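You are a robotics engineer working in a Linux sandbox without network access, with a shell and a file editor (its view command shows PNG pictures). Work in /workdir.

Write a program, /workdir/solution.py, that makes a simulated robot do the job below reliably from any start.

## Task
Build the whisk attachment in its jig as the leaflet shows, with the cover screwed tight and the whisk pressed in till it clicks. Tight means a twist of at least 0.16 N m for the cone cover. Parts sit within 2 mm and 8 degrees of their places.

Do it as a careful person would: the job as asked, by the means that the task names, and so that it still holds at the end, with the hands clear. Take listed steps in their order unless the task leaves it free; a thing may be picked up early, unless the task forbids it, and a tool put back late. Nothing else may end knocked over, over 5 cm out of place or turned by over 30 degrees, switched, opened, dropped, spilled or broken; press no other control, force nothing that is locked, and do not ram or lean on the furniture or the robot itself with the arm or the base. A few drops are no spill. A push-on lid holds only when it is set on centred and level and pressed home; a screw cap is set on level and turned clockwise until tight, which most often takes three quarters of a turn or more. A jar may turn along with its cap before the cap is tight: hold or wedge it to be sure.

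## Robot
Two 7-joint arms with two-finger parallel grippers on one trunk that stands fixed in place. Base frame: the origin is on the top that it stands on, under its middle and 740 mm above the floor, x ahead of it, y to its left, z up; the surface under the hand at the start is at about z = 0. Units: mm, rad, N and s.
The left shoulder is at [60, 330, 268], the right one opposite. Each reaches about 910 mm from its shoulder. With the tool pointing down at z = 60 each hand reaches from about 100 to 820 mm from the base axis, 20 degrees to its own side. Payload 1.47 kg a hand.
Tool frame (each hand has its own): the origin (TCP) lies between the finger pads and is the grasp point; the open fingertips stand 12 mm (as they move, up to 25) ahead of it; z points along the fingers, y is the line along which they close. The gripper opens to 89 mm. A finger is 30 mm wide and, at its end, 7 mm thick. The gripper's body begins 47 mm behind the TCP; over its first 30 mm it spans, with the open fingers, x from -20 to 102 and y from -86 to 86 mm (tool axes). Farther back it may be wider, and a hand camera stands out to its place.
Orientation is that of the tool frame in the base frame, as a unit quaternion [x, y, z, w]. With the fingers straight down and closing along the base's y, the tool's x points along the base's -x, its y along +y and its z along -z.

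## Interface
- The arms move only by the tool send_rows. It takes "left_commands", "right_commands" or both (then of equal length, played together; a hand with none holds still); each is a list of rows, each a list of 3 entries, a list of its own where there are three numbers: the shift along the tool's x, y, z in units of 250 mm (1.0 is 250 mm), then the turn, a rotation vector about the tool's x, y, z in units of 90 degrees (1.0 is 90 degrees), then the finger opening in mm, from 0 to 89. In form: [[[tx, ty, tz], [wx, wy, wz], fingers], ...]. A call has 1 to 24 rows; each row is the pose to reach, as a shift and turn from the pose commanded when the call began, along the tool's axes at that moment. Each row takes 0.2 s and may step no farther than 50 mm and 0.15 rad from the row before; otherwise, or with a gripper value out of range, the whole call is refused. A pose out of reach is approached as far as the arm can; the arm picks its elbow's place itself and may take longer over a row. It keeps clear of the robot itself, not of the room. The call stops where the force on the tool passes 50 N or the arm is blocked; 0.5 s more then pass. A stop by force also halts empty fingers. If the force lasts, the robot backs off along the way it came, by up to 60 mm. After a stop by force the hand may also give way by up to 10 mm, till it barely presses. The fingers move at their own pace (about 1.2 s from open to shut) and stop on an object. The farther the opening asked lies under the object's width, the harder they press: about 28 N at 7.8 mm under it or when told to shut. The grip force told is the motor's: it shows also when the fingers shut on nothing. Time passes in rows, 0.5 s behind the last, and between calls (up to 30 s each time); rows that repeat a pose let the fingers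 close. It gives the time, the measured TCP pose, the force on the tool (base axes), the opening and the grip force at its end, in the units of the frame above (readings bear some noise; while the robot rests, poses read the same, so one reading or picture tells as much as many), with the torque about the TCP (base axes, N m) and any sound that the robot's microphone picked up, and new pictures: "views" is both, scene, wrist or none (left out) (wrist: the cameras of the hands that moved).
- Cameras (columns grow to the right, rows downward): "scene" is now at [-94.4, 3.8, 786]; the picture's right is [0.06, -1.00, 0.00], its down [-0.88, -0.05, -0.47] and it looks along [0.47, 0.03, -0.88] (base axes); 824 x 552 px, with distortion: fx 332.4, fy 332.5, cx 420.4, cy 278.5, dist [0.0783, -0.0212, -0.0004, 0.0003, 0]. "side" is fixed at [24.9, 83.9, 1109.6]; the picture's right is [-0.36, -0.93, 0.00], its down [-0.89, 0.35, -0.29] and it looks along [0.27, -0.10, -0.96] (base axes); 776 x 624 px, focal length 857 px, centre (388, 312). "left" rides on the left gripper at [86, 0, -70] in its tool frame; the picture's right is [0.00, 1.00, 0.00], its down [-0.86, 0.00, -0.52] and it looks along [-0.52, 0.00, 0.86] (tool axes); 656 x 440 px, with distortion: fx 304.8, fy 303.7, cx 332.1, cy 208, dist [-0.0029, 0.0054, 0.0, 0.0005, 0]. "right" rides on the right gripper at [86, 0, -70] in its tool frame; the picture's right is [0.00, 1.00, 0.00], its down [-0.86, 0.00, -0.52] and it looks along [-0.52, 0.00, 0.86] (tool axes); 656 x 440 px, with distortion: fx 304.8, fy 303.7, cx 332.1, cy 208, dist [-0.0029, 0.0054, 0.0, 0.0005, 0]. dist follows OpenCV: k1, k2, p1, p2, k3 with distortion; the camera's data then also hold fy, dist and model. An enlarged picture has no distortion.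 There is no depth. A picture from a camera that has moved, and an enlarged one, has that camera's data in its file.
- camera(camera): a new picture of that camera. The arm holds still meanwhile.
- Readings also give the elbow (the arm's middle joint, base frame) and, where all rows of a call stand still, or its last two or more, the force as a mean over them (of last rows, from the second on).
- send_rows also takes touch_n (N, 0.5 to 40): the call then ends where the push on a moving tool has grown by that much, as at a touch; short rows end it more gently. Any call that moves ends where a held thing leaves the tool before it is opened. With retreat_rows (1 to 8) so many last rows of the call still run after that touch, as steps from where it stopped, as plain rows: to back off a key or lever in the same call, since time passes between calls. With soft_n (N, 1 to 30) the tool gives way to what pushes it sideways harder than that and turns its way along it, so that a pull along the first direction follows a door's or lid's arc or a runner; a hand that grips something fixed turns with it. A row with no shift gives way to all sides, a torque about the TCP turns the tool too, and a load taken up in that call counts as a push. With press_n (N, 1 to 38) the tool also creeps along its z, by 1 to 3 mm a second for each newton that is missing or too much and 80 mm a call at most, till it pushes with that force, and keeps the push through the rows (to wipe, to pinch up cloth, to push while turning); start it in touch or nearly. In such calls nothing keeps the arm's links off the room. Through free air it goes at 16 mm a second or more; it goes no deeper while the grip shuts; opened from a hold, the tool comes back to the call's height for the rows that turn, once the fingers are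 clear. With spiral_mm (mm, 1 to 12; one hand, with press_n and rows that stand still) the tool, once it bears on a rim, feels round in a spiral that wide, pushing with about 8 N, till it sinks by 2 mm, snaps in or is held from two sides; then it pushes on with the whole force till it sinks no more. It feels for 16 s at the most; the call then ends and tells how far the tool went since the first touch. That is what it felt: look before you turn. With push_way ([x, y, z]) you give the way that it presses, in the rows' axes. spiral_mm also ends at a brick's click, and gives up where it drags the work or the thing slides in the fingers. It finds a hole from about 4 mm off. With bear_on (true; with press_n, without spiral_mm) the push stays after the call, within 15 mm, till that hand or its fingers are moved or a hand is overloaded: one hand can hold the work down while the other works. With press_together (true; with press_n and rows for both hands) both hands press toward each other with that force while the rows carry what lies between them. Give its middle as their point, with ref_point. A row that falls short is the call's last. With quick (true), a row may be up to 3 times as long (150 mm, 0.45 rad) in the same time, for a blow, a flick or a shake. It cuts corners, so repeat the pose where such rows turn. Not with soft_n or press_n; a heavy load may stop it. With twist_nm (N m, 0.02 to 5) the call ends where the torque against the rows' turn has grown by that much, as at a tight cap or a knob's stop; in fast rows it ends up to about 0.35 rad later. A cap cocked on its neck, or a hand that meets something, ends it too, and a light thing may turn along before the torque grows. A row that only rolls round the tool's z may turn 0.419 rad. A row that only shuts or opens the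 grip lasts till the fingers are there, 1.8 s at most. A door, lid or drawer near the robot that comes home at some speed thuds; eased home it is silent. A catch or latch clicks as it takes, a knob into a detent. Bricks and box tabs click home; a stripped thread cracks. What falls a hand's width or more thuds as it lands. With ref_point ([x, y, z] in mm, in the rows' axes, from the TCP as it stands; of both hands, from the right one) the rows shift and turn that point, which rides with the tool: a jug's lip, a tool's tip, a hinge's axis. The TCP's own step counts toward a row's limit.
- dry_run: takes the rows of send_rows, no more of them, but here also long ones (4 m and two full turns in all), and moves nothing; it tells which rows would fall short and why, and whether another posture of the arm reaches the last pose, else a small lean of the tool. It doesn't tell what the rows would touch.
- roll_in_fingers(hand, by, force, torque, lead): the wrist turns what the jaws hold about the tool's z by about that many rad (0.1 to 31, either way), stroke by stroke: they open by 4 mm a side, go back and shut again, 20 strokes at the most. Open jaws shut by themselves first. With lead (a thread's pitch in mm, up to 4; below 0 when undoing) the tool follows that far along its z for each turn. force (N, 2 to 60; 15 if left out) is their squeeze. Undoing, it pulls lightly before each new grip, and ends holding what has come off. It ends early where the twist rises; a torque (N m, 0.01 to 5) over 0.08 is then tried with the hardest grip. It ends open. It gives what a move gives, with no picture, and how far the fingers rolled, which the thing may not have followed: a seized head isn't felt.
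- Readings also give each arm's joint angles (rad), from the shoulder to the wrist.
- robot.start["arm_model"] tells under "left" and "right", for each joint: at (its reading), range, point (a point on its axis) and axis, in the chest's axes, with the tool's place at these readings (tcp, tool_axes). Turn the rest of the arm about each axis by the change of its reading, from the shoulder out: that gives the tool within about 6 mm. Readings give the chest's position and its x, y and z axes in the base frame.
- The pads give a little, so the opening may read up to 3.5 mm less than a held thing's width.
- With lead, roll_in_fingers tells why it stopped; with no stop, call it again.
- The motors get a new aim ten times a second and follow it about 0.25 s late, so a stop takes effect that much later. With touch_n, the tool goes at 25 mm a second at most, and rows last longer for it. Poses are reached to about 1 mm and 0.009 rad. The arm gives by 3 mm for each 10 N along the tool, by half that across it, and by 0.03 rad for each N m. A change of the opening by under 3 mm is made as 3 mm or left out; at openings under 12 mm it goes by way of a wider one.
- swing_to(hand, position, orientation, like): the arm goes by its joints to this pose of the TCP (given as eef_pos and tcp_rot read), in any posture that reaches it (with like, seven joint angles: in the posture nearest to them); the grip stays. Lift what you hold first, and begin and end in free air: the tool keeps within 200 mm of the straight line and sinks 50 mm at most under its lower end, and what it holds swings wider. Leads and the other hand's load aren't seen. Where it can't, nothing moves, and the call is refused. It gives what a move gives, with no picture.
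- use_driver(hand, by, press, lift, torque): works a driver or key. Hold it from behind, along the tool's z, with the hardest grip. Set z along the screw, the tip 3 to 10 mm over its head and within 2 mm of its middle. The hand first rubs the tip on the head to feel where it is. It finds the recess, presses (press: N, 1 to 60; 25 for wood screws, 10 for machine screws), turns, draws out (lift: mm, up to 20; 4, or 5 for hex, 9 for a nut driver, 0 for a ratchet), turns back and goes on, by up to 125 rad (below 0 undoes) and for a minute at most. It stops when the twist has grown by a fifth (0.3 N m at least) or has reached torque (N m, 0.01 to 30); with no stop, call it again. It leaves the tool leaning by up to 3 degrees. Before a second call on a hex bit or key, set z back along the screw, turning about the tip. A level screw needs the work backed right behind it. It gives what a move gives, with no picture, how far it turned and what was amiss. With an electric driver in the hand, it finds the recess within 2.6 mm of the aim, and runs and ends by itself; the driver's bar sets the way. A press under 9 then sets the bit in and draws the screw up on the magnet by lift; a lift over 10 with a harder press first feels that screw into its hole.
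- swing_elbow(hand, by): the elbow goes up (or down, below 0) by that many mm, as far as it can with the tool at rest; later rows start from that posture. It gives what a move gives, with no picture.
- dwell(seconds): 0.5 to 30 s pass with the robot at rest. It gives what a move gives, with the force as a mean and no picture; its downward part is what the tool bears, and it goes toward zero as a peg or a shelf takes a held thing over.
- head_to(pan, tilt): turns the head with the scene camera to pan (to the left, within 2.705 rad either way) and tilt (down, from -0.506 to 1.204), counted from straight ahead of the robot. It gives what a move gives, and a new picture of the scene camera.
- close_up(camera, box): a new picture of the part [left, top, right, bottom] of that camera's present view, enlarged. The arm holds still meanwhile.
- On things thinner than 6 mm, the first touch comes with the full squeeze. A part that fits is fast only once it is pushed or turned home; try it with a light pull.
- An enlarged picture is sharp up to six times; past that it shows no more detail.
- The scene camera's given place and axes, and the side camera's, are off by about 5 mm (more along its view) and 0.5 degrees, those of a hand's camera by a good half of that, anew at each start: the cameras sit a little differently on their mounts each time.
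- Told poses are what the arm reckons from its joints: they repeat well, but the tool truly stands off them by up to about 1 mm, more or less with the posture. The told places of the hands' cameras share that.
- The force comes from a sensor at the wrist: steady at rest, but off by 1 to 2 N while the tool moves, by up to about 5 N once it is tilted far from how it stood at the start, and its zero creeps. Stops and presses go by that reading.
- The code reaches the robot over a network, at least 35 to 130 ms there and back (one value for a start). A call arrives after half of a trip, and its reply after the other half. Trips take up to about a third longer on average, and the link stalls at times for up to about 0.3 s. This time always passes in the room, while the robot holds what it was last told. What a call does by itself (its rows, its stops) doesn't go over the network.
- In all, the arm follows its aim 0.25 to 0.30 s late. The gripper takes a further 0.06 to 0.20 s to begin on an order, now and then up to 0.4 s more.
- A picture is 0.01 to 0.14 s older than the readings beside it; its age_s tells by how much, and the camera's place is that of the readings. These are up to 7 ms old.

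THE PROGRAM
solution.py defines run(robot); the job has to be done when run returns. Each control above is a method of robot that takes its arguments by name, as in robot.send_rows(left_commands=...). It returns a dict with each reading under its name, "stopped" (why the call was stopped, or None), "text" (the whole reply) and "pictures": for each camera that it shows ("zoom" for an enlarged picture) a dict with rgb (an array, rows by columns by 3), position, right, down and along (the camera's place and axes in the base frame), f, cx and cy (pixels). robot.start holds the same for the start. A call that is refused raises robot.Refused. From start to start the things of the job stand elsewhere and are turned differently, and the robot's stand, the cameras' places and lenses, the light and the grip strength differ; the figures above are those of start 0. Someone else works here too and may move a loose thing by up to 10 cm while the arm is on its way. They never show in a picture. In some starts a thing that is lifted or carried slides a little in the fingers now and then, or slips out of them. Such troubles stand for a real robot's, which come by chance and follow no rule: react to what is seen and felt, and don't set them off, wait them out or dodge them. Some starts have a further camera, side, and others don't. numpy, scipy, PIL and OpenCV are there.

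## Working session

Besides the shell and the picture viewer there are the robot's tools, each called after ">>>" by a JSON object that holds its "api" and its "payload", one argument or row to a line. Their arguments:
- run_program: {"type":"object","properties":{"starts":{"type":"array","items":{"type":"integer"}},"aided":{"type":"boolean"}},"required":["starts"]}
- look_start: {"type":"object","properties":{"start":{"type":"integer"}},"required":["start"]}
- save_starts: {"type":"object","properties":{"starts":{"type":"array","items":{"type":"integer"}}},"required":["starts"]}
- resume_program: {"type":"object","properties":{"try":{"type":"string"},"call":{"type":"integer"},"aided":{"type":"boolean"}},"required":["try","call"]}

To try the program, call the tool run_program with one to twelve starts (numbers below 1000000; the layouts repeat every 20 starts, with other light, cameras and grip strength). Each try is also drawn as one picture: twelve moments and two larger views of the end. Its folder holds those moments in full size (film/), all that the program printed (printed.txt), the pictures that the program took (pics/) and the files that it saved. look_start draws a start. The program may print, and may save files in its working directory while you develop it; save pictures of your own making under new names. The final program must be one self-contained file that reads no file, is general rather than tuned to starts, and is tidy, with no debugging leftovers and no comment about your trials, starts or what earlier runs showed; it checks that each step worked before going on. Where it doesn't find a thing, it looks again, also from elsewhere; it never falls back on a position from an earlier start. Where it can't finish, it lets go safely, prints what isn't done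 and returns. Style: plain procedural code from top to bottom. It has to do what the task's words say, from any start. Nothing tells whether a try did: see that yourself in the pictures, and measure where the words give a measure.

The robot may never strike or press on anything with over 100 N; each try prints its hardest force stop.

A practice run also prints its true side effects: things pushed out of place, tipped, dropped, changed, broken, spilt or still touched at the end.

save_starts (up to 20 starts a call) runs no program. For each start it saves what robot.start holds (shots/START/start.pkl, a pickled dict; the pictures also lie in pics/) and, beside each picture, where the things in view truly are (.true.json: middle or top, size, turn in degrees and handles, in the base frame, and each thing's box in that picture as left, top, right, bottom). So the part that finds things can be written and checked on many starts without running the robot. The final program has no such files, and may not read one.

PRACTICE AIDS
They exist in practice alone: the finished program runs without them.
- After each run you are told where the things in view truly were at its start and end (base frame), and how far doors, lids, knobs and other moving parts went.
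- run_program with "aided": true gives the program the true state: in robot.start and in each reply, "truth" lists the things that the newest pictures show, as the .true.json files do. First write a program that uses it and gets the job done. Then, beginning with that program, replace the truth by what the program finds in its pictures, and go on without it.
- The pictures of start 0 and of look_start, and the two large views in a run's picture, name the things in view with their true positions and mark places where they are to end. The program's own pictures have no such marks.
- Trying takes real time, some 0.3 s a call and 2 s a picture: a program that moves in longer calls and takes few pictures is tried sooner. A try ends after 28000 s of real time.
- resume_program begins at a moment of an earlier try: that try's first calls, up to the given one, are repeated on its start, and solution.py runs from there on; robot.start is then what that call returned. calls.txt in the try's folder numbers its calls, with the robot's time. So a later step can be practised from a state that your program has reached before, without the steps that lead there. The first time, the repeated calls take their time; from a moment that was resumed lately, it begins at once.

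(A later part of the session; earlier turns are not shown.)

```bash
cd /workdir; cat dev/src/10_models.py dev/src/20_vision.py dev/src/30_motion.py
```

```text
"""Builds the whisk attachment in its jig, in the leaflet's order.

Units are mm, rad and N.  A part's pose is (position of the middle of its underside, rotation matrix).
A hand's pose is [x, y, z, yaw, lean]: at yaw 0 and lean 0 the fingers point down and the camera faces the robot.
"""
import itertools

import cv2
import numpy as np
from scipy.spatial.transform import Rotation

TURN = 2 * np.pi
QUARTER = TURN / 4
UP = np.array([0.0, 0.0, 1.0])

# ---------------------------------------------------------------- the parts

PLATE_TOP = 8.0
HOLDER_TOP = 16.0
PIN_CIRCLE = 13.2
PIN_SPOTS = [PIN_CIRCLE * np.array([np.cos(a), np.sin(a), 0]) for a in np.arange(3) * TURN / 3]


def toothed(count, flank, z):
    """Outline of a gear's face; flank lists (radius, half width) from root to tip."""
    side = [(r, -w / r) for r, w in flank] + [(r, w / r) for r, w in flank[::-1]]
    ring = [(r * np.cos(a + k * TURN / count), r * np.sin(a + k * TURN / count), z)
            for k in range(count) for r, a in side]
    return ring + ring[:1]


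def hoop(centre, radius, z):
    return [(centre[0] + radius * np.cos(a), centre[1] + radius * np.sin(a), z) for a in np.linspace(0, TURN, 17)]


def teeth(bottom, top):
    """The edges of a small gear's teeth as they show from the side."""
    faces = [toothed(12, GEAR_FLANK, z) for z in (bottom, top)]
    return faces + [[a, b] for a, b in zip(*faces) if np.hypot(a[0], a[1]) > 7]


def lug(x):
    root = 28.2 * np.sign(x)
    return [[(root, 7, 10.4), (x, 7, 10.4), (x, -7, 10.4), (root, -7, 10.4)],
            [(x, 7, 10.4), (x, 7, 0), (x, -7, 0), (x, -7, 10.4)]]


def washer(bore, outer, height, inner_bevel, outer_bevel, foot):
    return [(bore, foot), (outer, foot), (outer, height - outer_bevel), (outer - outer_bevel, height),
            (bore + inner_bevel, height), (bore, height - inner_bevel)]


GEAR_FLANK = [(5.35, 1.16), (6.45, 1.0), (7.72, 0.37)]
PIN = [(0, 7.4), (2, 7.4), (2, 21.25), (0.8, 22.5), (0, 22.5)]
WIRE_RADIUS = 0.6
WIRE = [(4.4, 50), (18.1, 99), (22.4, 118), (22.7, 128), (19.8, 139), (14.6, 149), (8.7, 155.5), (0, 158.5)]

# profile: (radius, height) round the section; rims: those of its corners that show as circles (all, if left out);
# sides: those of its edges that show as outlines; lines: further edges; fallen: all that, if it differs from the
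# side; folds: turns that look alike (0: round); bulk: (radius, top) of stacked cylinders that hold it.
SHAPES = {
    "cup": dict(profile=[(6.75, 0.5), (28.9, 0.5), (28.9, 14.0), (26.2, 14.3), (26.2, 23), (25.4, 24), (24.1, 24),
                         (23.5, 23.4), (23.5, 20.6), (10.95, 20.6), (10.1, 19.8), (10.1, 15.7), (6.75, 15.7)],
                rims=[0, 1, 2, 5, 6, 8, 9, 10, 11, 12], sides=[1], lines=lug(32.4) + lug(-32.4), folds=2,
                bulk=[(33, 10.5), (29, 14), (26.3, 24)]),
    "bush": dict(profile=washer(5.22, 10, 9, 0.8, 0.8, 0.85), sides=[1], folds=0, bulk=[(10, 9)]),
    "sun pinion": dict(profile=[(0, 0), (4.9, 0), (4.9, 15), (7.6, 15), (7.6, 19), (5.35, 19), (5.35, 29), (0, 29)],
                       rims=[1, 3], sides=[1, 3], lines=[toothed(12, GEAR_FLANK, 29)], folds=12,
                       fallen=dict(profile=[(0, 0), (4.1, 0), (4.9, 0.8), (4.9, 15), (7.6, 15), (7.6, 19), (7, 19),
                                            (7, 29), (0, 29)], rims=[1, 2, 3, 4, 5], sides=[2, 4], lines=teeth(19, 29)),
                       bulk=[(5, 15), (7.7, 29)]),
    "carrier": dict(profile=[(10.45, 0.4), (18.35, 0.4), (18.35, 7.1), (18.05, 7.4), (10.45, 7.4)], rims=[0, 1, 2, 4],
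                    sides=[1], pins=True, folds=3, bulk=[(18.4, 7.4), (15.3, 22.5)]),
    "planet": dict(profile=[(2.25, 0), (5.35, 0), (5.35, 10.25), (2.25, 10.25)], rims=[3],
                   lines=[toothed(12, GEAR_FLANK, 10.25)], folds=12, bulk=[(7.7, 10.25)],
                   fallen=dict(profile=[(2.25, 0), (7, 0), (7, 10.25), (2.25, 10.25)], rims=[0, 3],
                               lines=teeth(0, 10.25))),
    "ring gear": dict(profile=[(21, 0), (23.35, 0), (23.35, 18), (21, 18)], rims=[1, 2], sides=[1],
                      lines=[toothed(36, [(18.6, 1.28), (19.8, 0.83), (21, 0.25)], 18)], folds=36,
                      fallen=dict(profile=[(19.5, 0), (23.35, 0), (23.35, 18), (19.5, 18)], sides=[1]),
                      bulk=[(23.4, 18)]),
    "spindle": dict(profile=[(0, 0), (18.35, 0), (18.35, 7.2), (17.95, 7.6), (6, 7.6), (6, 39.6), (5, 40.6),
                             (4, 40.6), (2.8, 39.3), (2.8, 30), (0, 30)], sides=[1, 4],
                    lines=[hoop(spot, 2.4, 7.6) for spot in PIN_SPOTS], folds=3, bulk=[(18.4, 7.6), (6, 40.6)]),
    "spacer": dict(profile=[(6.3, 0), (9, 0), (9, 8), (7.05, 8), (6.3, 7.25)], sides=[1], folds=0, bulk=[(9, 8)]),
    "bearing": dict(profile=[(6.3, 0.4), (11, 0.4), (11, 7.5), (10.5, 8), (9.6, 8), (7.7, 8), (6.85, 8), (6.3, 7.45)],
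                    sides=[1], folds=0, bulk=[(11, 8)]),
    "cover": dict(profile=[(6.55, 0), (29.2, 0), (29.2, 25.4), (15.4, 44.6), (14.4, 51.3), (13.4, 52.3), (6.55, 52.3)],
                  rims=[1, 2, 4, 5, 6], sides=[1, 2], folds=0, bulk=[(29.5, 29), (25, 38), (19, 52.3)]),
    "seal": dict(profile=washer(6.3, 10.5, 8, 0.72, 1.2, 0.75), sides=[1], folds=0, bulk=[(10.5, 8)]),
    "whisk": dict(profile=[(0, 0), (2.5, 0), (2.5, 10), (5.5, 10), (7, 11.5), (7, 43), (5, 45), (0, 45)],
                  rims=[1, 4, 5, 6], sides=[1, 4], wires=True, folds=8,
                  bulk=[(2.5, 10), (7, 58), (12, 78), (18, 99), (23.5, 145), (17, 159)]),
}

# usual: how well its edges agree with a picture from afar, standing and fallen; colour: its brightness, redness and
# blueness against the bench; slants: the angles of its axis over level at which it can rest when it doesn't stand.
LOOKS = {
    "cup": dict(usual=(0.68, 0.6), colour=(-0.47, 0.04, 0.0), slants=[-QUARTER, 0]),
    "bush": dict(usual=(0.85, 0.7), colour=(0.1, 0.32, -0.53), slants=[0]),
    "sun pinion": dict(usual=(0.47, 0.45), colour=(0.3, 0.01, 0.0), slants=[-QUARTER, 0, 0.18]),
    "carrier": dict(usual=(0.6, 0.55), colour=(0.13, 0.44, -0.42), slants=[-QUARTER, 0, -0.3]),
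    "planet": dict(usual=(0.38, 0.5), colour=(0.66, 0.05, -0.08), slants=[0]),
    "ring gear": dict(usual=(0.6, 0.6), colour=(-0.26, -0.43, -0.03), slants=[0]),
    "spindle": dict(usual=(0.72, 0.6), colour=(0.6, 0.03, -0.01), slants=[-0.36]),
    "spacer": dict(usual=(0.82, 0.7), colour=(-0.04, -0.52, -0.55), slants=[0]),
    "bearing": dict(usual=(0.72, 0.6), colour=(0.0, 0.17, -0.03), slants=[0]),
    "cover": dict(usual=(0.77, 0.65), colour=(-0.78, 0.02, 0.02), slants=[-QUARTER, 0, -0.52]),
    "seal": dict(usual=(0.85, 0.7), colour=(-0.19, 0.85, -0.07), slants=[0, 0.75]),
    "whisk": dict(usual=0.45),
}

# width: across the fingers; hold: the fingertips' height on it when it stands; waists: (height, width) where it is
# taken when it doesn't; squeeze: how far a soft part is pressed; seat: its underside's height when fitted; release:
# that height when it is let go, where the fingers need room; thread: that height before it is screwed down.
HANDLING = {
    "cup": dict(width=52.5, hold=15.2, waists=[(7, 58)], seat=8),
    "bush": dict(width=20, hold=4.6, waists=[(4.5, 20)], seat=23.7, release=28.2),
    "sun pinion": dict(width=15, hold=20, waists=[(22, 15), (10, 15)], seat=17.7),
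    "carrier": dict(width=36.7, hold=3.2, waists=[(4, 36.7)], seat=28.6, release=30.5),
    "planet": dict(width=14, hold=5.5, waists=[(5, 15)], seat=36.3, release=42.5),
    "ring gear": dict(width=46.7, hold=8, waists=[(9, 46.7)], seat=28.6),
    "spindle": dict(width=12, hold=22, waists=[(28, 12)], seat=46.6),
    "spacer": dict(width=18, hold=2, waists=[(4, 18)], seat=54.2),
    "bearing": dict(width=22, hold=2, waists=[(4, 22)], seat=62.2),
    "cover": dict(width=58.5, hold=11, waists=[(12, 58.5)], seat=23.6, thread=30),
    "seal": dict(width=21, squeeze=2.2, hold=2, waists=[(4, 21)], seat=75.9, release=82.5),
    "whisk": dict(width=14, waists=[(26, 14), (36, 14), (122, 43)], seat=76),
}

PARTS = {name: dict(shape, **LOOKS[name], **HANDLING[name], radius=max(shape["bulk"])[0], height=shape["bulk"][-1][1])
         for name, shape in SHAPES.items()}

ORDER = ["cup", "bush", "sun pinion", "carrier", "planet", "planet", "planet", "ring gear", "spindle", "spacer",
         "bearing", "cover", "seal", "whisk"]


def first(pair):
    return pair[0]


def spin(angle):
    c, s = np.cos(angle), np.sin(angle)
    return np.array([[c, -s, 0], [s, c, 0], [0, 0, 1]])


def heading(rotation):
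    return np.arctan2(rotation[1, 0] - rotation[0, 1], rotation[0, 0] + rotation[1, 1])


def tilt(rotation):
    return np.arccos(np.clip(rotation[2, 2], -1, 1))


def bearing_of(vector):
    return np.arctan2(vector[1], vector[0])


def lying(pose):
    return abs(pose[1][2, 2]) < 0.85


def askew(pose):
    return abs(pose[1][2, 2]) < 0.985


def upright(pose):
    return pose[1][2, 2] > 0.85


def along(pose, height):
    """The point so far up a thing's axis."""
    return pose[0] + height * pose[1][:, 2]


def middle_of(name, pose):
    return along(pose, PARTS[name]["height"] / 2)


def resting(name, spot, turn, slant):
    """The pose of a part that rests at spot's height with its middle over spot and its axis slant rad over level."""
    part = PARTS[name]
    rotation = spin(turn) @ Rotation.from_rotvec([0, QUARTER - slant, 0]).as_matrix()
    tops = [top for _, top in part["bulk"]]
    lowest = min(z * np.sin(slant) - radius * np.cos(slant)
                 for (radius, top), bottom in zip(part["bulk"], [0] + tops) for z in (bottom, top))
    return np.r_[spot[:2] - part["height"] / 2 * rotation[:2, 2], spot[2] - lowest], rotation


def wrap(angle, period=TURN):
    return (angle + period / 2) % period - period / 2


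def arc(radius, z, angles):
    c, s = np.cos(angles), np.sin(angles)
    return np.stack([radius * c, radius * s, z + 0 * c, -s, c, 0 * c], 1)


def stroke(a, b, spacing=1.2):
    a, b = np.array(a, float), np.array(b, float)
    length = np.linalg.norm(b - a)
    count = max(1, int(length / spacing))
    return np.c_[a + np.outer((np.arange(count) + 0.5) / count, b - a), np.tile((b - a) / length, (count, 1))]


def lathe_edges(profile, rims, sides, eye):
    """Points and tangents on the circles and outlines of a turned shape, seen from eye."""
    edges = [arc(r, z, np.linspace(0, TURN, int(16 + 4 * r), endpoint=False))
             for k, (r, z) in enumerate(profile) if r > 0 and (rims is None or k in rims)]
    for (r0, z0), (r1, z1) in (profile[k:k + 2] for k in sides):
        graze = (r0 + (r1 - r0) * (eye[2] - z0) / (z1 - z0)) / np.hypot(eye[0], eye[1])
        if abs(graze) < 0.97:
            for angle in np.arctan2(eye[1], eye[0]) + np.arccos(graze) * np.array([-1, 1]):
                edges.append(stroke(spin(angle) @ [r0, 0, z0], spin(angle) @ [r1, 0, z1]))
    return np.vstack(edges)


def shaded(profile, points, eye):
    """Which of the points the turned shape hides from eye."""
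    solid = np.zeros((700, 400), np.uint8)
    cv2.fillPoly(solid, [np.int32(np.round(np.array(profile) * 10 + [0, 10]))], 1)
    solid = cv2.erode(solid, np.ones((3, 3)))
    way = (eye - points) / np.linalg.norm(eye - points, axis=1, keepdims=True)
    path = points[:, None] + np.r_[0.5:4:0.3, 4:100:1.3][:, None] * way[:, None]
    rows = np.clip(path[..., 2] * 10 + 10.5, 0, 699).astype(int)
    columns = np.clip(np.hypot(path[..., 0], path[..., 1]) * 10 + 0.5, 0, 399).astype(int)
    return solid[rows, columns].any(1)


def rectangle(depth, width):
    corners = [(x * depth / 2, y * width / 2, 0) for x, y in ((1, 1), (-1, 1), (-1, -1), (1, -1), (1, 1))]
    return np.vstack([stroke(a, b, 3) for a, b in zip(corners, corners[1:])])


def jig_edges(eye):
    angles = np.radians(np.r_[-70:71:2.5, 110:251:2.5])
    facing = np.cos(angles) * eye[0] + np.sin(angles) * eye[1]
    return np.vstack([arc(36.9, 8, angles[facing <= 36.9]), arc(36.9, 0, angles[facing > 36.9]),
                      arc(29.4, 0, angles[facing < 29.4]), arc(29.4, 7.6, angles[facing >= 29.4]),
                      rectangle(94.9, 122.9)])


def wire_edges(eye):
    wire = np.vstack([stroke((r0, 0, z0), (r1, 0, z1), 5) for (r0, z0), (r1, z1) in zip(WIRE, WIRE[1:])])
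    wires = np.vstack([(wire.reshape(-1, 3) @ spin(k * TURN / 8).T).reshape(-1, 6) for k in range(8)])
    aside = np.cross(wires[:, 3:], eye - wires[:, :3])
    aside = np.c_[WIRE_RADIUS * aside / np.linalg.norm(aside, axis=1, keepdims=True), 0 * aside]
    return np.vstack([wires + aside, wires - aside])


def part_edges(name, eye, fallen):
    """Points and tangents on the edges of a thing that show from eye, all in the thing's own frame."""
    if name not in PARTS:
        return jig_edges(eye) if name == "jig" else rectangle(60, 130)
    part = PARTS[name]
    part = part.get("fallen", part) if fallen else part
    edges = [lathe_edges(part["profile"], part.get("rims"), part.get("sides", []), eye)]
    edges += [stroke(a, b) for line in part.get("lines", []) for a, b in zip(line, line[1:])]
    solids = [(part["profile"], np.zeros(3))]
    if part.get("pins"):
        edges += [lathe_edges(PIN, [2, 3], [1], eye - spot) + np.r_[spot, 0, 0, 0] for spot in PIN_SPOTS]
        solids += [(PIN, spot) for spot in PIN_SPOTS]
    if part.get("wires"):
        edges.append(wire_edges(eye))
    edges = np.vstack(edges)
    for profile, spot in solids:
        edges = edges[~shaded(profile, edges[:, :3] - spot, eye - spot)]
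    return edges


# ---------------------------------------------------------------- measuring in pictures


def make_view(picture, position=None):
    """A picture with its camera: axes holds right, down and along as columns."""
    u, _, v = np.linalg.svd(np.stack([picture["right"], picture["down"], picture["along"]], 1))
    image = cv2.GaussianBlur(16 * np.sqrt(picture["rgb"].astype(np.float32) + 4), (0, 0), 1.0)
    grain = np.median(np.linalg.norm(image[::3, 1:] - image[::3, :-1], axis=2))
    return dict(rgb=picture["rgb"], image=image, grain=max(grain, 0.5), axes=u @ v,
                eye=np.array(picture["position"] if position is None else position, float),
                focal=np.array([picture["f"], picture.get("fy", picture["f"])]),
                centre=np.array([picture["cx"], picture["cy"]]) - 0.5)


def remounted(view, error):
    """The view with its camera shifted and turned by error, given in the camera's axes."""
    return dict(view, eye=view["eye"] + view["axes"] @ error[:3],
                axes=view["axes"] @ Rotation.from_rotvec(error[3:]).as_matrix())


def project(view, points):
    local = (np.asarray(points, float) - view["eye"]) @ view["axes"]
    return view["centre"] + view["focal"] * local[..., :2] / np.maximum(local[..., 2:], 1)


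def on_plane(view, pixels, z):
    flat = (np.asarray(pixels, float) - view["centre"]) / view["focal"]
    way = np.concatenate([flat, np.ones_like(flat[..., :1])], -1) @ view["axes"].T
    return view["eye"] + way * (z - view["eye"][2]) / np.minimum(way[..., 2:], -1e-3)


def pixels_per_mm(view, point):
    return view["focal"][0] / ((point - view["eye"]) @ view["axes"][:, 2])


def within(view, pixels, margin=3):
    return ((pixels > margin) & (pixels < np.array(view["rgb"].shape[1::-1]) - 1 - margin)).all(-1)


def sample(image, pixels):
    pixels = pixels.astype(np.float32)
    return cv2.remap(image, pixels[..., 0], pixels[..., 1], cv2.INTER_LINEAR, borderMode=cv2.BORDER_REPLICATE)


def seen_edges(view, name, pose):
    """The thing's edges, in its own frame, that lie in the picture and aren't hidden by fingers or other parts."""
    position, rotation = pose
    edges = part_edges(name, (view["eye"] - position) @ rotation, not upright(pose))
    points = edges[:, :3] @ rotation.T + position
    pixels = project(view, points)
    keep = within(view, pixels)
    for hull, origin, outward in view.get("fingers", []):
        covered = np.array([cv2.pointPolygonTest(hull, tuple(pixel), False) > 0 for pixel in pixels.tolist()], bool)
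        keep &= ~(covered & ((points - origin) @ outward > 0.5))
    for other, (origin, axes) in view.get("solids", []):
        keep &= ~shaded(PARTS[other]["profile"], (points - origin) @ axes, (view["eye"] - origin) @ axes)
    return edges[keep]


def edge_normals(view, edges, pose):
    position, rotation = pose
    points = edges[:, :3] @ rotation.T + position
    pixels = project(view, points)
    along = project(view, points + 0.05 * edges[:, 3:] @ rotation.T) - pixels
    along /= np.linalg.norm(along, axis=1, keepdims=True) + 1e-9
    return pixels, along[:, ::-1] * [-1, 1]


def snap(view, edges, pose, reach):
    """For each edge point: the picture's edge near it (within reach pixels), its normal and a weight."""
    pixels, normals = edge_normals(view, edges, pose)
    steps = np.arange(-np.ceil(reach) - 1, np.ceil(reach) + 1.1, 0.5)
    line = pixels[:, None] + steps[:, None] * normals[:, None]
    aside = 1.5 * normals[:, None, ::-1] * [-1, 1]
    shades = sum(sample(view["image"], line + k * aside) for k in (-1, 0, 1)) / 3
    slope = np.linalg.norm(shades[:, 2:] - shades[:, :-2], axis=2)
    inner, steps = slope[:, 1:-1], steps[2:-2]
    merit = np.sqrt(inner) * (inner >= slope[:, 2:]) * (inner >= slope[:, :-2]) * np.exp(-(steps / reach) ** 2)
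    rows, best = np.arange(len(pixels)), merit.argmax(1)
    a, b, c = slope[rows, best], slope[rows, best + 1], slope[rows, best + 2]
    offset = np.clip(steps[best] + 0.25 * (a - c) / np.minimum(a - 2 * b + c, -1e-6), -reach - 1, reach + 1)
    weight = np.clip((b - 1.3 * view["grain"]) / (3 + 2 * view["grain"]), 0, 1) * (merit.max(1) > 0)
    return pixels + offset[:, None] * normals, normals, weight


def solve(misses, start, slack, guess, soft):
    """One robust Gauss-Newton step from guess; each unknown is tied to start within its slack."""
    now = misses(guess)
    jacobian = np.stack([(misses(guess + 1e-4 * unit) - now) / 1e-4 for unit in np.eye(len(guess))], 1)
    tie = (3 * soft / np.asarray(slack, float)) ** 2
    step = np.zeros(len(guess))
    for _ in range(5):
        weighted = jacobian.T / (1 + ((now + jacobian @ step) / soft) ** 2)
        step = -np.linalg.solve(weighted @ jacobian + np.diag(tie), weighted @ now + tie * (guess - start))
    return guess + step


def nudged(pose, change, pivot):
    """The pose shifted by change[:3] and turned by change[3:] about the point pivot mm up its axis."""
    position, rotation = pose
    turned = Rotation.from_rotvec(change[3:]).as_matrix() @ rotation
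    return position + change[:3] + pivot * (rotation[:, 2] - turned[:, 2]), turned


def fit(view, name, pose, rise=0.3, lean=0.002, reach=1.0):
    """Lays the thing's edges on the picture's.  rise and lean say how far its height and tilt may be off, reach
    how far (mm) its edges.  Gives the pose and the share of its edges that were found."""
    part = PARTS.get(name, dict(height=0, folds=2))
    slack = [5, 5, rise, lean, lean, 0.3 if part["folds"] or lying(pose) else 1e-4]
    pivot, change, share = min(part["height"], 45) * 0.7, np.zeros(6), 0.0
    for pixels in np.geomspace(max(3, reach * pixels_per_mm(view, pose[0])), 2, 6).tolist() + [2]:
        edges = seen_edges(view, name, nudged(pose, change, pivot))
        if len(edges) < 25:
            return pose, 0.0
        found, normals, weight = snap(view, edges, nudged(pose, change, pivot), pixels)

        def misses(trial):
            position, rotation = nudged(pose, trial, pivot)
            return ((project(view, edges[:, :3] @ rotation.T + position) - found) * normals).sum(1)

        change = solve(lambda trial: weight * misses(trial), np.zeros(6), slack, change, pixels / 4)
        share = np.mean(np.minimum(2 * weight, 1) * (np.abs(misses(change)) < 1.2))
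    return nudged(pose, change, pivot), share


def doubled(ways):
    """The vectors at twice their angles, so that opposite ones agree."""
    return np.stack([ways[..., 0] ** 2 - ways[..., 1] ** 2, 2 * ways[..., 0] * ways[..., 1]], -1)


def edge_field(view, scale):
    """The picture's edges at a reduced scale, each as a vector at twice its angle and of length up to 1."""
    key = round(scale, 1)
    fields = view.setdefault("fields", {})
    if key not in fields:
        image = cv2.resize(view["image"], None, fx=key, fy=key, interpolation=cv2.INTER_AREA)
        gx, gy = cv2.Scharr(image, -1, 1, 0) / 32, cv2.Scharr(image, -1, 0, 1) / 32
        field = np.dstack([(gx * gx - gy * gy).sum(2), (2 * gx * gy).sum(2)])
        energy = (gx * gx + gy * gy).sum(2)
        fields[key] = cv2.GaussianBlur(field / (energy + 9 + 4 * np.median(energy))[..., None], (0, 0), 0.6)
    return fields[key], key


def match(view, name, pose, radius, fineness=3.0):
    """Slides the thing level by up to radius mm to where its edges agree best with the picture: (score, pose)."""
    position, rotation = pose
    edges = seen_edges(view, name, pose)
    if len(edges) < 25:
        return 0.0, pose
    middle = position + rotation @ edges[:, :3].mean(0)
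    field, scale = edge_field(view, np.clip(fineness / pixels_per_mm(view, middle), 0.1, 1))
    pixels, normals = edge_normals(view, edges, pose)
    cells = np.round((pixels + 0.5) * scale - 0.5).astype(int)
    low, room = cells.min(0), int(radius * pixels_per_mm(view, middle) * scale) + 1
    template = np.zeros(tuple(cells.max(0) - low + 1)[::-1] + (2,), np.float32)
    np.add.at(template, (cells[:, 1] - low[1], cells[:, 0] - low[0]), doubled(normals) / len(edges))
    shift = np.float32([[1, 0, room - low[0]], [0, 1, room - low[1]]])
    window = cv2.warpAffine(field, shift, (template.shape[1] + 2 * room, template.shape[0] + 2 * room))
    _, score, _, best = cv2.minMaxLoc(cv2.matchTemplate(window, template, cv2.TM_CCORR))
    moved = on_plane(view, project(view, middle) + (np.array(best) - room) / scale, middle[2])
    return score, (position + moved - middle, rotation)


def agreement(view, name, pose):
    """For each edge point in sight, from -1 to 1: how plainly the picture has an edge there that runs its way.
    Gives these and the points' doubled normals."""
    pixels, normals = edge_normals(view, seen_edges(view, name, pose), pose)
    field, scale = edge_field(view, np.clip(3 / pixels_per_mm(view, pose[0]), 0.2, 1))
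    return (sample(field, (pixels[None] + 0.5) * scale - 0.5)[0] * doubled(normals)).sum(1), doubled(normals)


def turned_round(pose, folds, count):
    """The pose, and that many in all that differ from it by a turn about its axis."""
    return [(pose[0], pose[1] @ spin(TURN / folds * k / count)) for k in range(count)] if folds else [pose]


def locate(view, name, pose, radius, rise=0.3, lean=0.002):
    """Finds the thing within radius mm of the pose, however it is turned: (pose, share of its edges found)."""
    folds = PARTS[name]["folds"] if name in PARTS else 0
    for reach in (radius, 2.0) if radius > 4 else (radius,):
        _, pose = max((match(view, name, turned, reach) for turned in turned_round(pose, folds, 6)), key=first)
    pose, share = fit(view, name, pose, rise, lean, 0.7)
    if folds in (2, 3) and share > 0.3:
        pose = max(turned_round(pose, folds, 45), key=lambda turned: np.sum(agreement(view, name, turned)[0] - 0.25))
        pose, share = fit(view, name, pose, rise, lean, 0.7)
    return pose, share

# ---------------------------------------------------------------- moving

SIDE = {"left": 1, "right": -1}
OTHER = {"left": "right", "right": "left"}
SHOULDER = {hand: np.array([60.0, 330.0 * side]) for hand, side in SIDE.items()}
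WRIST_BACK = 247.0
CAMERA_SPOT = np.array([86.0, 0.0, -70.0])
OPEN, SHUT = 89.0, 0.0

# What the program knows: the last readings; for each hand its commanded pose and opening, its camera's error,
# the jig as it sees it and what it holds; the loose things on the bench; the parts fitted so far.
state = {}


class Trouble(Exception):
    """A step went wrong and may be tried again."""


def tool_axes(pose):
    c, s = np.cos(pose[4]), np.sin(pose[4])
    return spin(pose[3]) @ np.array([[-c, 0, -s], [0, 1, 0], [s, 0, -c]])


def tip_reach(opening):
    """How far the fingertips stand ahead of the TCP."""
    return np.sqrt(55 ** 2 - (opening / 2 - 9) ** 2) - 29.8


def reading(hand, name):
    return np.array(state["readings"][f"{hand}_{name}"], float)


def measured_frame(hand):
    return reading(hand, "eef_pos"), Rotation.from_quat(reading(hand, "tcp_rot")).as_matrix()


def here(hand):
    """The hand's measured pose, its yaw counted on past whole turns."""
    position, axes = measured_frame(hand)
    yaw = state[hand]["yaw"] + wrap(np.arctan2(-axes[0, 1], axes[1, 1]) - state[hand]["yaw"])
    return np.r_[position, yaw, np.arctan2(axes[2, 0], -axes[2, 2])]


def rows_for(hand, poses, opening):
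    (position, axes), rows, last = measured_frame(hand), [], np.zeros(3)
    for pose in poses:
        turn = Rotation.from_matrix(axes.T @ tool_axes(pose)).as_rotvec()
        last = turn * (1 - TURN / np.linalg.norm(turn)) if np.linalg.norm(turn - last) > np.pi else turn
        rows.append([((pose[:3] - position) @ axes / 250).tolist(), (last / QUARTER).tolist(), float(opening)])
    return rows


def send(robot, hand, rows, **options):
    """Plays the rows and gives why they were stopped, if they were.  Watches over what the hand holds."""
    before = reading(hand, "eef_pos")
    state["readings"] = robot.send_rows(**{f"{hand}_commands": rows}, **options)
    state[hand].update(opening=rows[-1][2], yaw=here(hand)[3])
    stopped, held, width = state["readings"]["stopped"], state[hand]["held"], reading(hand, "width")
    squeezing = rows[-1][2] > 0 and reading(hand, "grasp_force") > 1
    if held and ("left the tool" in (stopped or "") and not squeezing or width < 1.5):
        way = reading(hand, "eef_pos") - before
        state["last had"][held["name"]] = before + way * max(0.5, 1 - 60 / (np.linalg.norm(way) + 1))
        state[hand]["held"] = None
        raise Trouble(f"the {held['name']} slipped out of the fingers")
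    if held and width < held["width"] - 4:
        held.update(width=width, pose=(held["pose"][0] - 15 * UP @ measured_frame(hand)[1], held["pose"][1]))
        raise Trouble(f"the {held['name']} slid in the fingers")
    return stopped


def path(start, goals, step):
    poses = []
    for goal in goals:
        change = np.array(goal, float) - start
        count = int(np.ceil(max(np.linalg.norm(change[:3]) / step, np.hypot(change[3], change[4]) / 0.135, 1)))
        poses += [start + change * (k + 1) / count for k in range(count)]
        start = poses[-1]
    return poses


def move(robot, hand, goals, opening=None, step=42.0, rest=0, **options):
    """Goes through the goals in straight lines and rests for some rows.  Gives why it was stopped, if it was."""
    opening = state[hand]["opening"] if opening is None else opening
    poses = path(here(hand), goals, step)
    poses += poses[-1:] * rest
    for first in range(0, len(poses), 22):
        stopped = send(robot, hand, rows_for(hand, poses[first:first + 22], opening), **options)
        if stopped:
            return stopped
    return None


def roll(robot, hand, angle, rate, opening, **options):
    """Turns the hand clockwise about its own axis, rate rad a row.  Gives why it was stopped, if it was."""
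    count = int(np.ceil(abs(angle) / rate))
    state[hand]["yaw"] = here(hand)[3] - angle / 2
    turns = np.linspace(0, angle / QUARTER, count + 1)[1:]
    return send(robot, hand, [[[0, 0, 0], [0, 0, turn], float(opening)] for turn in turns.tolist()], **options)


def raised(pose, by):
    return pose + [0, 0, by, 0, 0]


def still(opening, count=2):
    return [[[0, 0, 0], [0, 0, 0], float(opening)]] * count


def azimuth(hand, point):
    return bearing_of(point[:2] - SHOULDER[hand])


def easy_yaw(hand, point):
    return azimuth(hand, point) + SIDE[hand] * np.radians(75)


def nearer_hand(point):
    return "left" if point[1] > 0 else "right"


def wrist_yaws(hand, point, yaw, period):
    """The yaws, equal to yaw but for whole periods, that the wrist allows over the point."""
    middle = azimuth(hand, point) + SIDE[hand] * np.radians(168)
    yaws = middle + wrap(yaw - middle, period) + period * np.arange(-40, 41)
    return yaws[np.abs(yaws - middle) <= np.radians(158)]


def hand_view(robot, hand, point, half):
    """An enlarged picture from the hand's camera of the space half mm round the point."""
    arm = state[hand]
    pose = here(hand)
    axes = tool_axes(pose)
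    eye = pose[:3] + axes @ CAMERA_SPOT
    nominal = dict(eye=eye, axes=axes @ [[0, -0.855, -0.518], [1, 0, 0], [0, -0.518, 0.855]], **arm["lens"])
    nominal = remounted(nominal, arm["mount"])
    size = arm["size"] * np.clip(2 * half * pixels_per_mm(nominal, point) / arm["size"][1], 1 / 5.5, 1)
    corner = np.clip(project(nominal, point) - size / 2, 0, arm["size"] - size)
    picture = robot.close_up(camera=hand, box=np.r_[corner, corner + size].tolist())["pictures"]["zoom"]
    view = remounted(make_view(picture, eye), arm["mount"])
    gap, tip = reading(hand, "width") / 2, tip_reach(reading(hand, "width"))
    view["fingers"] = []
    for side in (-1, 1):
        corners = np.array([(x, side * y, z) for x in (-16, 16)
                            for y, z in ((gap, tip + 1), (gap + 9, tip + 1), (gap, -30), (gap + 25, -30))])
        hull = cv2.convexHull(project(view, pose[:3] + corners @ axes.T).astype(np.float32))
        view["fingers"].append((hull, pose[:3] + side * gap * axes[:, 1], side * axes[:, 1]))
    return view
```

```bash
cd /workdir; cat dev/src/40_room.py; cat dev/src/70_job.py
```

```text
# ---------------------------------------------------------------- keeping clear of things

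# Joint angles for the parked hand: with the elbow out of the head camera's view, and ready for work.
FOLDED = [0.9, -1.0, -0.75, 2.2, -0.65, 1.75, -1.6]
READY = [-0.45, -0.62, 0, 2.33, 0, 1.43, -2.29]
BODY_POINTS = np.array([(x, y, -47) for x in (-20, 0, 20) for y in np.linspace(-66, 66, 11)]
                       + [(x, y, -47) for x in np.linspace(36, 102, 6) for y in np.linspace(-36, 36, 7)]
                       + [(42 * np.cos(a), 64 * np.sin(a), z) for a in np.arange(16) * TURN / 16
                          for z in (-77, -165, -260)])


def discs(name, pose):
    """Rows of (x, y, radius, top): upright cylinders that together hold the thing."""
    slant, bottom, rows = np.sin(tilt(pose[1])), 0.0, []
    for radius, top in PARTS[name]["bulk"]:
        for height in np.linspace(bottom, top, 2 + int((top - bottom) * slant / 8)):
            point = along(pose, height)
            rows.append([point[0], point[1], radius, point[2] + radius * slant])
        bottom = top
    return np.array(rows)


def slab(pose, length, width, top):
    spots = np.array([(x, y, 0) for x in np.linspace(-1, 1, int(length / 12)) * (length / 2 - 7)
                      for y in np.linspace(-1, 1, int(width / 12)) * (width / 2 - 7)]) @ pose[1].T + pose[0]
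    return np.c_[spots[:, :2], np.tile([9, top], (len(spots), 1))]


def jig_discs(jig):
    nuts = [[*(jig[0] + jig[1] @ [37 * x, 51 * y, 0])[:2], 6, PLATE_TOP + 4] for x in (-1, 1) for y in (-1, 1)]
    return np.vstack([slab(jig, 95, 123, PLATE_TOP), [[*jig[0][:2], 37, PLATE_TOP + 8]], nuts])


def obstacles(but=None):
    """Everything on the bench as discs, but for the given thing."""
    things = [thing for thing in state["loose"] + state["fitted"] if thing is not but]
    return np.vstack([state["furniture"]] + [discs(thing["name"], thing["pose"]) for thing in things])


def tall_furniture():
    return state["furniture"][state["furniture"][:, 3] > 60]


def floor_at(spot, blocks):
    """The point on the bench, or on top of the discs that stand there, at this spot."""
    return np.r_[spot[:2], blocks[gaps(spot[None], blocks)[0] < 0, 3].max(initial=0)]


def stack_top():
    return max([PLATE_TOP + 8] + [discs(thing["name"], thing["pose"])[:, 3].max() for thing in state["fitted"]])


def finger_points(opening):
    gap, tip = opening / 2, tip_reach(opening)
    return np.array([(x, side * (gap + out), tip - back) for x in np.linspace(-15, 15, 5) for side in (-1, 1)
                     for out, back in ((0, 0), (7, 0), (13, 10), (14, 25), (15, 42), (25, 52), (36, 62))])


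def hand_points(pose, opening, held=None):
    """Points on the outside of the hand at this pose, and of what it holds."""
    points = [finger_points(opening), BODY_POINTS]
    if held:
        (position, rotation), bottom = held["pose"], 0.0
        for radius, top in PARTS[held["name"]]["bulk"]:
            angles = np.linspace(0, TURN, int(8 + radius / 2), endpoint=False)
            for r, z in ((radius, bottom), (radius, (bottom + top) / 2), (radius, top), (radius / 2, bottom)):
                points.append(arc(r, z, angles)[:, :3] @ rotation.T + position)
            bottom = top
    return np.vstack(points) @ tool_axes(pose).T + pose[:3]


def gaps(points, blocks):
    """Level distances from each point to each disc."""
    return np.hypot(points[:, :1] - blocks[:, 0], points[:, 1:2] - blocks[:, 1]) - blocks[:, 2]


def apart(some, others):
    """The least level distance between two sets of discs."""
    return (gaps(some, others) - some[:, 2:3]).min(initial=999)


def clearance(points, blocks):
    """The least level distance from the points to a disc that reaches up to them."""
    return np.where(points[:, 2:] < blocks[:, 3] + 1, gaps(points, blocks), 99).min(initial=99)


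def lift_needed(points, blocks, margin):
    """How far the points must rise to pass over the bench and all discs within margin of them."""
    return np.where(gaps(points, blocks) < margin, blocks[:, 3] - points[:, 2:], -999).max(initial=-points[:, 2].min())


def lifted_clear(hand, pose, opening, by):
    """The pose, raised if need be till the hand and what it holds are so far over the things near them."""
    return raised(pose, max(0, lift_needed(hand_points(pose, opening, state[hand]["held"]), obstacles(), 10) + by))


def wrist_spot(pose):
    return pose[:2] - WRIST_BACK * tool_axes(pose)[:2, 2]


def trunk_room(points):
    """The least level distance from the points to the space that the robot keeps round its mast and its arms' feet."""
    return gaps(points, np.array([[0, 0, 30], *([*base, 73] for base in SHOULDER.values())])).min()


def arm_room(hand, pose):
    """Roughly how far (mm) the pose lies inside what the arm can do; below 0 it is outside."""
    wrist = wrist_spot(pose)
    stretch = np.linalg.norm(wrist - SHOULDER[hand])
    return min(stretch - 195, 725 - stretch - 0.6 * max(pose[2] - 100, 0), np.linalg.norm(wrist) - 75,
               np.linalg.norm(wrist - SHOULDER[OTHER[hand]]) - 135, trunk_room(hand_points(pose, 20)))


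def route(hand, goal, step, delay=0.0):
    """Poses from here to the goal, with the wrist on a curve round the shoulder.  The hand does its turning with the
    fingers down, and begins it after the share delay of the way (below 0: ends it that much early)."""
    ends = (here(hand), goal)
    radii = [np.linalg.norm(wrist_spot(pose) - SHOULDER[hand]) for pose in ends]
    angles = [azimuth(hand, wrist_spot(pose)) for pose in ends]
    turns = np.array([[pose[3] - angle, pose[4]] for pose, angle in zip(ends, angles)])
    if np.ptp(turns[:, 0]) > 0.5:
        turns = np.array([turns[0], turns[0] * [1, 0], turns[1] * [1, 0], turns[1]])
    turned = np.r_[0, np.linalg.norm(np.diff(turns, axis=0), axis=1).cumsum()]
    length = np.hypot(np.ptp(radii), max(radii) * np.ptp(angles))
    count = int(max(length / step, turned[-1] / 0.125 / (1 - abs(delay)))) + 1
    progress = (np.linspace(0, 1, count + 1) - max(delay, 0)) / (1 - abs(delay)) * turned[-1]
    radii, angles, poses = (np.linspace(*pair, count + 1) for pair in (radii, angles, ends))
    poses[:, 3], poses[:, 4] = np.interp(progress, turned, turns[:, 0]) + angles, np.interp(progress, turned, turns[:, 1])
    for pose, radius, angle in zip(poses, radii, angles):
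        pose[:2] += SHOULDER[hand] + radius * spin(angle)[:2, 0] - wrist_spot(pose)
    return poses


def travel(robot, hand, goal, opening=None, rest=2):
    """Takes the hand to the goal over whatever stands between: high and brisk when empty, low when it carries."""
    held, blocks = state[hand]["held"], obstacles()
    width = reading(hand, "width") if held else max(reading(hand, "width"), opening or 0)
    poses = max((route(hand, goal, 30 if held else 40, delay) for delay in (0, 0.5, -0.5)),
                key=lambda poses: min(20, *(trunk_room(hand_points(pose, width, held)) for pose in poses)))
    floor = np.array([pose[2] + lift_needed(hand_points(pose, width, held), blocks, 14) for pose in poses])
    floor = floor + 12 if held else np.maximum(floor + 25, 105)
    floor = np.array([floor[max(k - 1, 0):k + 2].max() for k in range(len(floor))])
    steps = np.arange(len(poses))
    lowest = np.maximum(poses[0, 2] - 14 * steps, goal[2] - 22 * steps[::-1]) if held else poses[:, 2]
    poses[:, 2] = np.maximum(floor, lowest)
    stopped = move(robot, hand, [*poses, goal], opening, rest=rest, step=46)
    if stopped:
        raise Trouble(stopped)
    if np.abs((here(hand) - goal) * [1, 1, 1, 100, 100]).max() > 1.5:
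        move(robot, hand, [goal], rest=rest)
    if np.abs((here(hand) - goal) * [1, 1, 1, 100, 100]).max() > 4:
        state[hand]["out of reach"].append(goal)
        raise Trouble("the arm didn't get to its place")


def in_reach(robot, hand, goal, opening):
    """Asks the robot whether the arm gets to the goal and the space over it, unless that is plain."""
    if any(np.abs((goal - pose) * [1, 1, 0, 50, 50]).max() < 4 for pose in state[hand]["out of reach"]):
        return False
    if arm_room(hand, goal) > 70 and abs(goal[4]) < 0.1:
        return True
    poses = route(hand, raised(goal, 70), 60)
    poses = [*poses[np.unique(np.linspace(1, len(poses) - 1, 16).astype(int))], raised(goal, 35), goal]
    short = "short" in robot.dry_run(**{f"{hand}_commands": rows_for(hand, poses, opening)})["text"]
    state[hand]["out of reach"] += [goal] * short
    return not short


def swing(robot, hand, pose, posture):
    """Takes the hand to the pose with the arm's joints as near to the posture as can be."""
    turn = Rotation.from_matrix(tool_axes(pose)).as_quat().tolist()
    state["readings"] = robot.swing_to(hand=hand, position=pose[:3].tolist(), orientation=turn, like=list(posture))


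def park(robot, hand, posture=None):
    """Takes the empty hand up and aside and, if one is given, the arm into that posture."""
    goal = np.array([330, 460 * SIDE[hand], 320, 1.3 * SIDE[hand], 0])
    if np.linalg.norm(here(hand)[:3] - goal[:3]) > 20:
        travel(robot, hand, goal, rest=0)
    if posture and np.abs(reading(hand, "joint angles") - posture)[:3].max() > 0.3:
        swing(robot, hand, goal, posture)


# ---------------------------------------------------------------- the job

MOST_TROUBLES = 14


def begin(robot):
    state.clear()
    state.update({"readings": robot.start, "jig": None, "pan": 0.0, "furniture": np.zeros((0, 4)), "loose": [],
                  "fitted": [], "looked in vain": [], "surveyed": False, "whisk moved": False, "turned": 0.0,
                  "untouched": False, "last had": {}, "tight": False, "clicked": False})
    for hand in SIDE:
        picture = robot.start["pictures"][hand]
        state[hand] = dict(yaw=0.0, opening=OPEN, mount=np.zeros(6), jig=None, held=None,
                           size=np.array(picture["rgb"].shape[1::-1], float),
                           lens=dict(focal=np.full(2, picture["f"]), centre=np.array([picture["cx"], picture["cy"]])))
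        state[hand]["out of reach"] = []


def in_the_way(thing):
    """A loose thing that has to be put aside before this one is taken, if there is one."""
    others = [(other, discs(other["name"], other["pose"])) for other in state["loose"] if other is not thing]
    own = discs(thing["name"], thing["pose"])
    for other, blocks in others:
        if apart(blocks, np.array([[*state["jig"][0][:2], 58, 0]])) < 0:
            return other
        if other["name"] == "whisk" and apart(blocks, own) < 15:
            return other
    choices = grasp_choices(thing)
    if others and (not choices or choices[0]["gap"] < 1.5):
        gap, nearest = min(((apart(blocks, own), other) for other, blocks in others), key=first)
        return nearest if gap < 40 else None
    return None


def seek(robot, name):
    """Looks for a part that the head's camera didn't show: in its place, where it was lost, on the jig, all round,
    and under the whisk."""
    if name in state["last had"] and name != "whisk":
        if sits_already(robot, name) or any(look_closely(robot, name, centre)
                                            for centre in (state["jig"][0], state["last had"][name])):
            return
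    if look_around(robot, name):
        return
    if state["whisk moved"] or not loose_ones("whisk"):
        raise Trouble(f"the {name} is nowhere to be seen")
    put_down(robot, take(robot, loose_ones("whisk")[0]))
    state["whisk moved"] = True


def next_part(robot, name):
    """Fits the next part, or sets down anew what is in its way or wasn't taken as fitting needs."""
    thing = min(loose_ones(name), key=lambda thing: np.linalg.norm(thing["pose"][0] - state["jig"][0]))
    blocker = in_the_way(thing)
    hand = take(robot, blocker or thing)
    lean = upright_lean(hand)
    if not blocker and name != "whisk" and abs(lean) < 0.12:
        fit_part(robot, hand)
    elif not blocker and name == "whisk" and 1.3 < lean < 1.65 and reading(hand, "width") < 20 and whisk_yaws(hand):
        insert_whisk(robot, hand)
    else:
        put_down(robot, hand)


def next_step(robot):
    for hand in SIDE:
        if state[hand]["held"]:
            put_down(robot, hand)
    wanted = ORDER[len(state["fitted"]):][:1]
    if not state["surveyed"] or (wanted and not loose_ones(wanted[0]) and not state["untouched"]):
        survey(robot)
    if len(state["fitted"]) > ORDER.index("cover") and not state["tight"]:
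        screw_cover(robot)
    elif not wanted:
        press_whisk_from_above(robot)
    elif loose_ones(wanted[0]):
        next_part(robot, wanted[0])
    else:
        seek(robot, wanted[0])


def finish(robot):
    """Lets go of what a hand still holds, takes both hands clear and says what isn't done."""
    for hand in SIDE:
        try:
            if state[hand]["held"]:
                put_down(robot, hand)
        except (Trouble, robot.Refused):
            move(robot, hand, [raised(here(hand), -here(hand)[2])], step=8, touch_n=3)
            let_go(robot, hand)
        try:
            park(robot, hand)
        except (Trouble, robot.Refused) as trouble:
            print(f"The {hand} hand isn't parked: {trouble}")
    undone = ([f"fit the {name}" for name in ORDER[len(state["fitted"]):]]
              + ["screw the cover tight"] * (not state["tight"]) + ["click the whisk in"] * (not state["clicked"]))
    print("Not done: " + ", ".join(undone) if undone else "Done: the cover is tight and the whisk has clicked in.")


def work(robot):
    troubles = 0
    for _ in range(60):
        if state["clicked"] or troubles == MOST_TROUBLES:
            break
        try:
            next_step(robot)
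        except (Trouble, robot.Refused) as trouble:
            print(f"Looking again: {trouble}")
            troubles += 1
            state["surveyed"] = False
    finish(robot)


def run(robot):
    begin(robot)
    work(robot)
```

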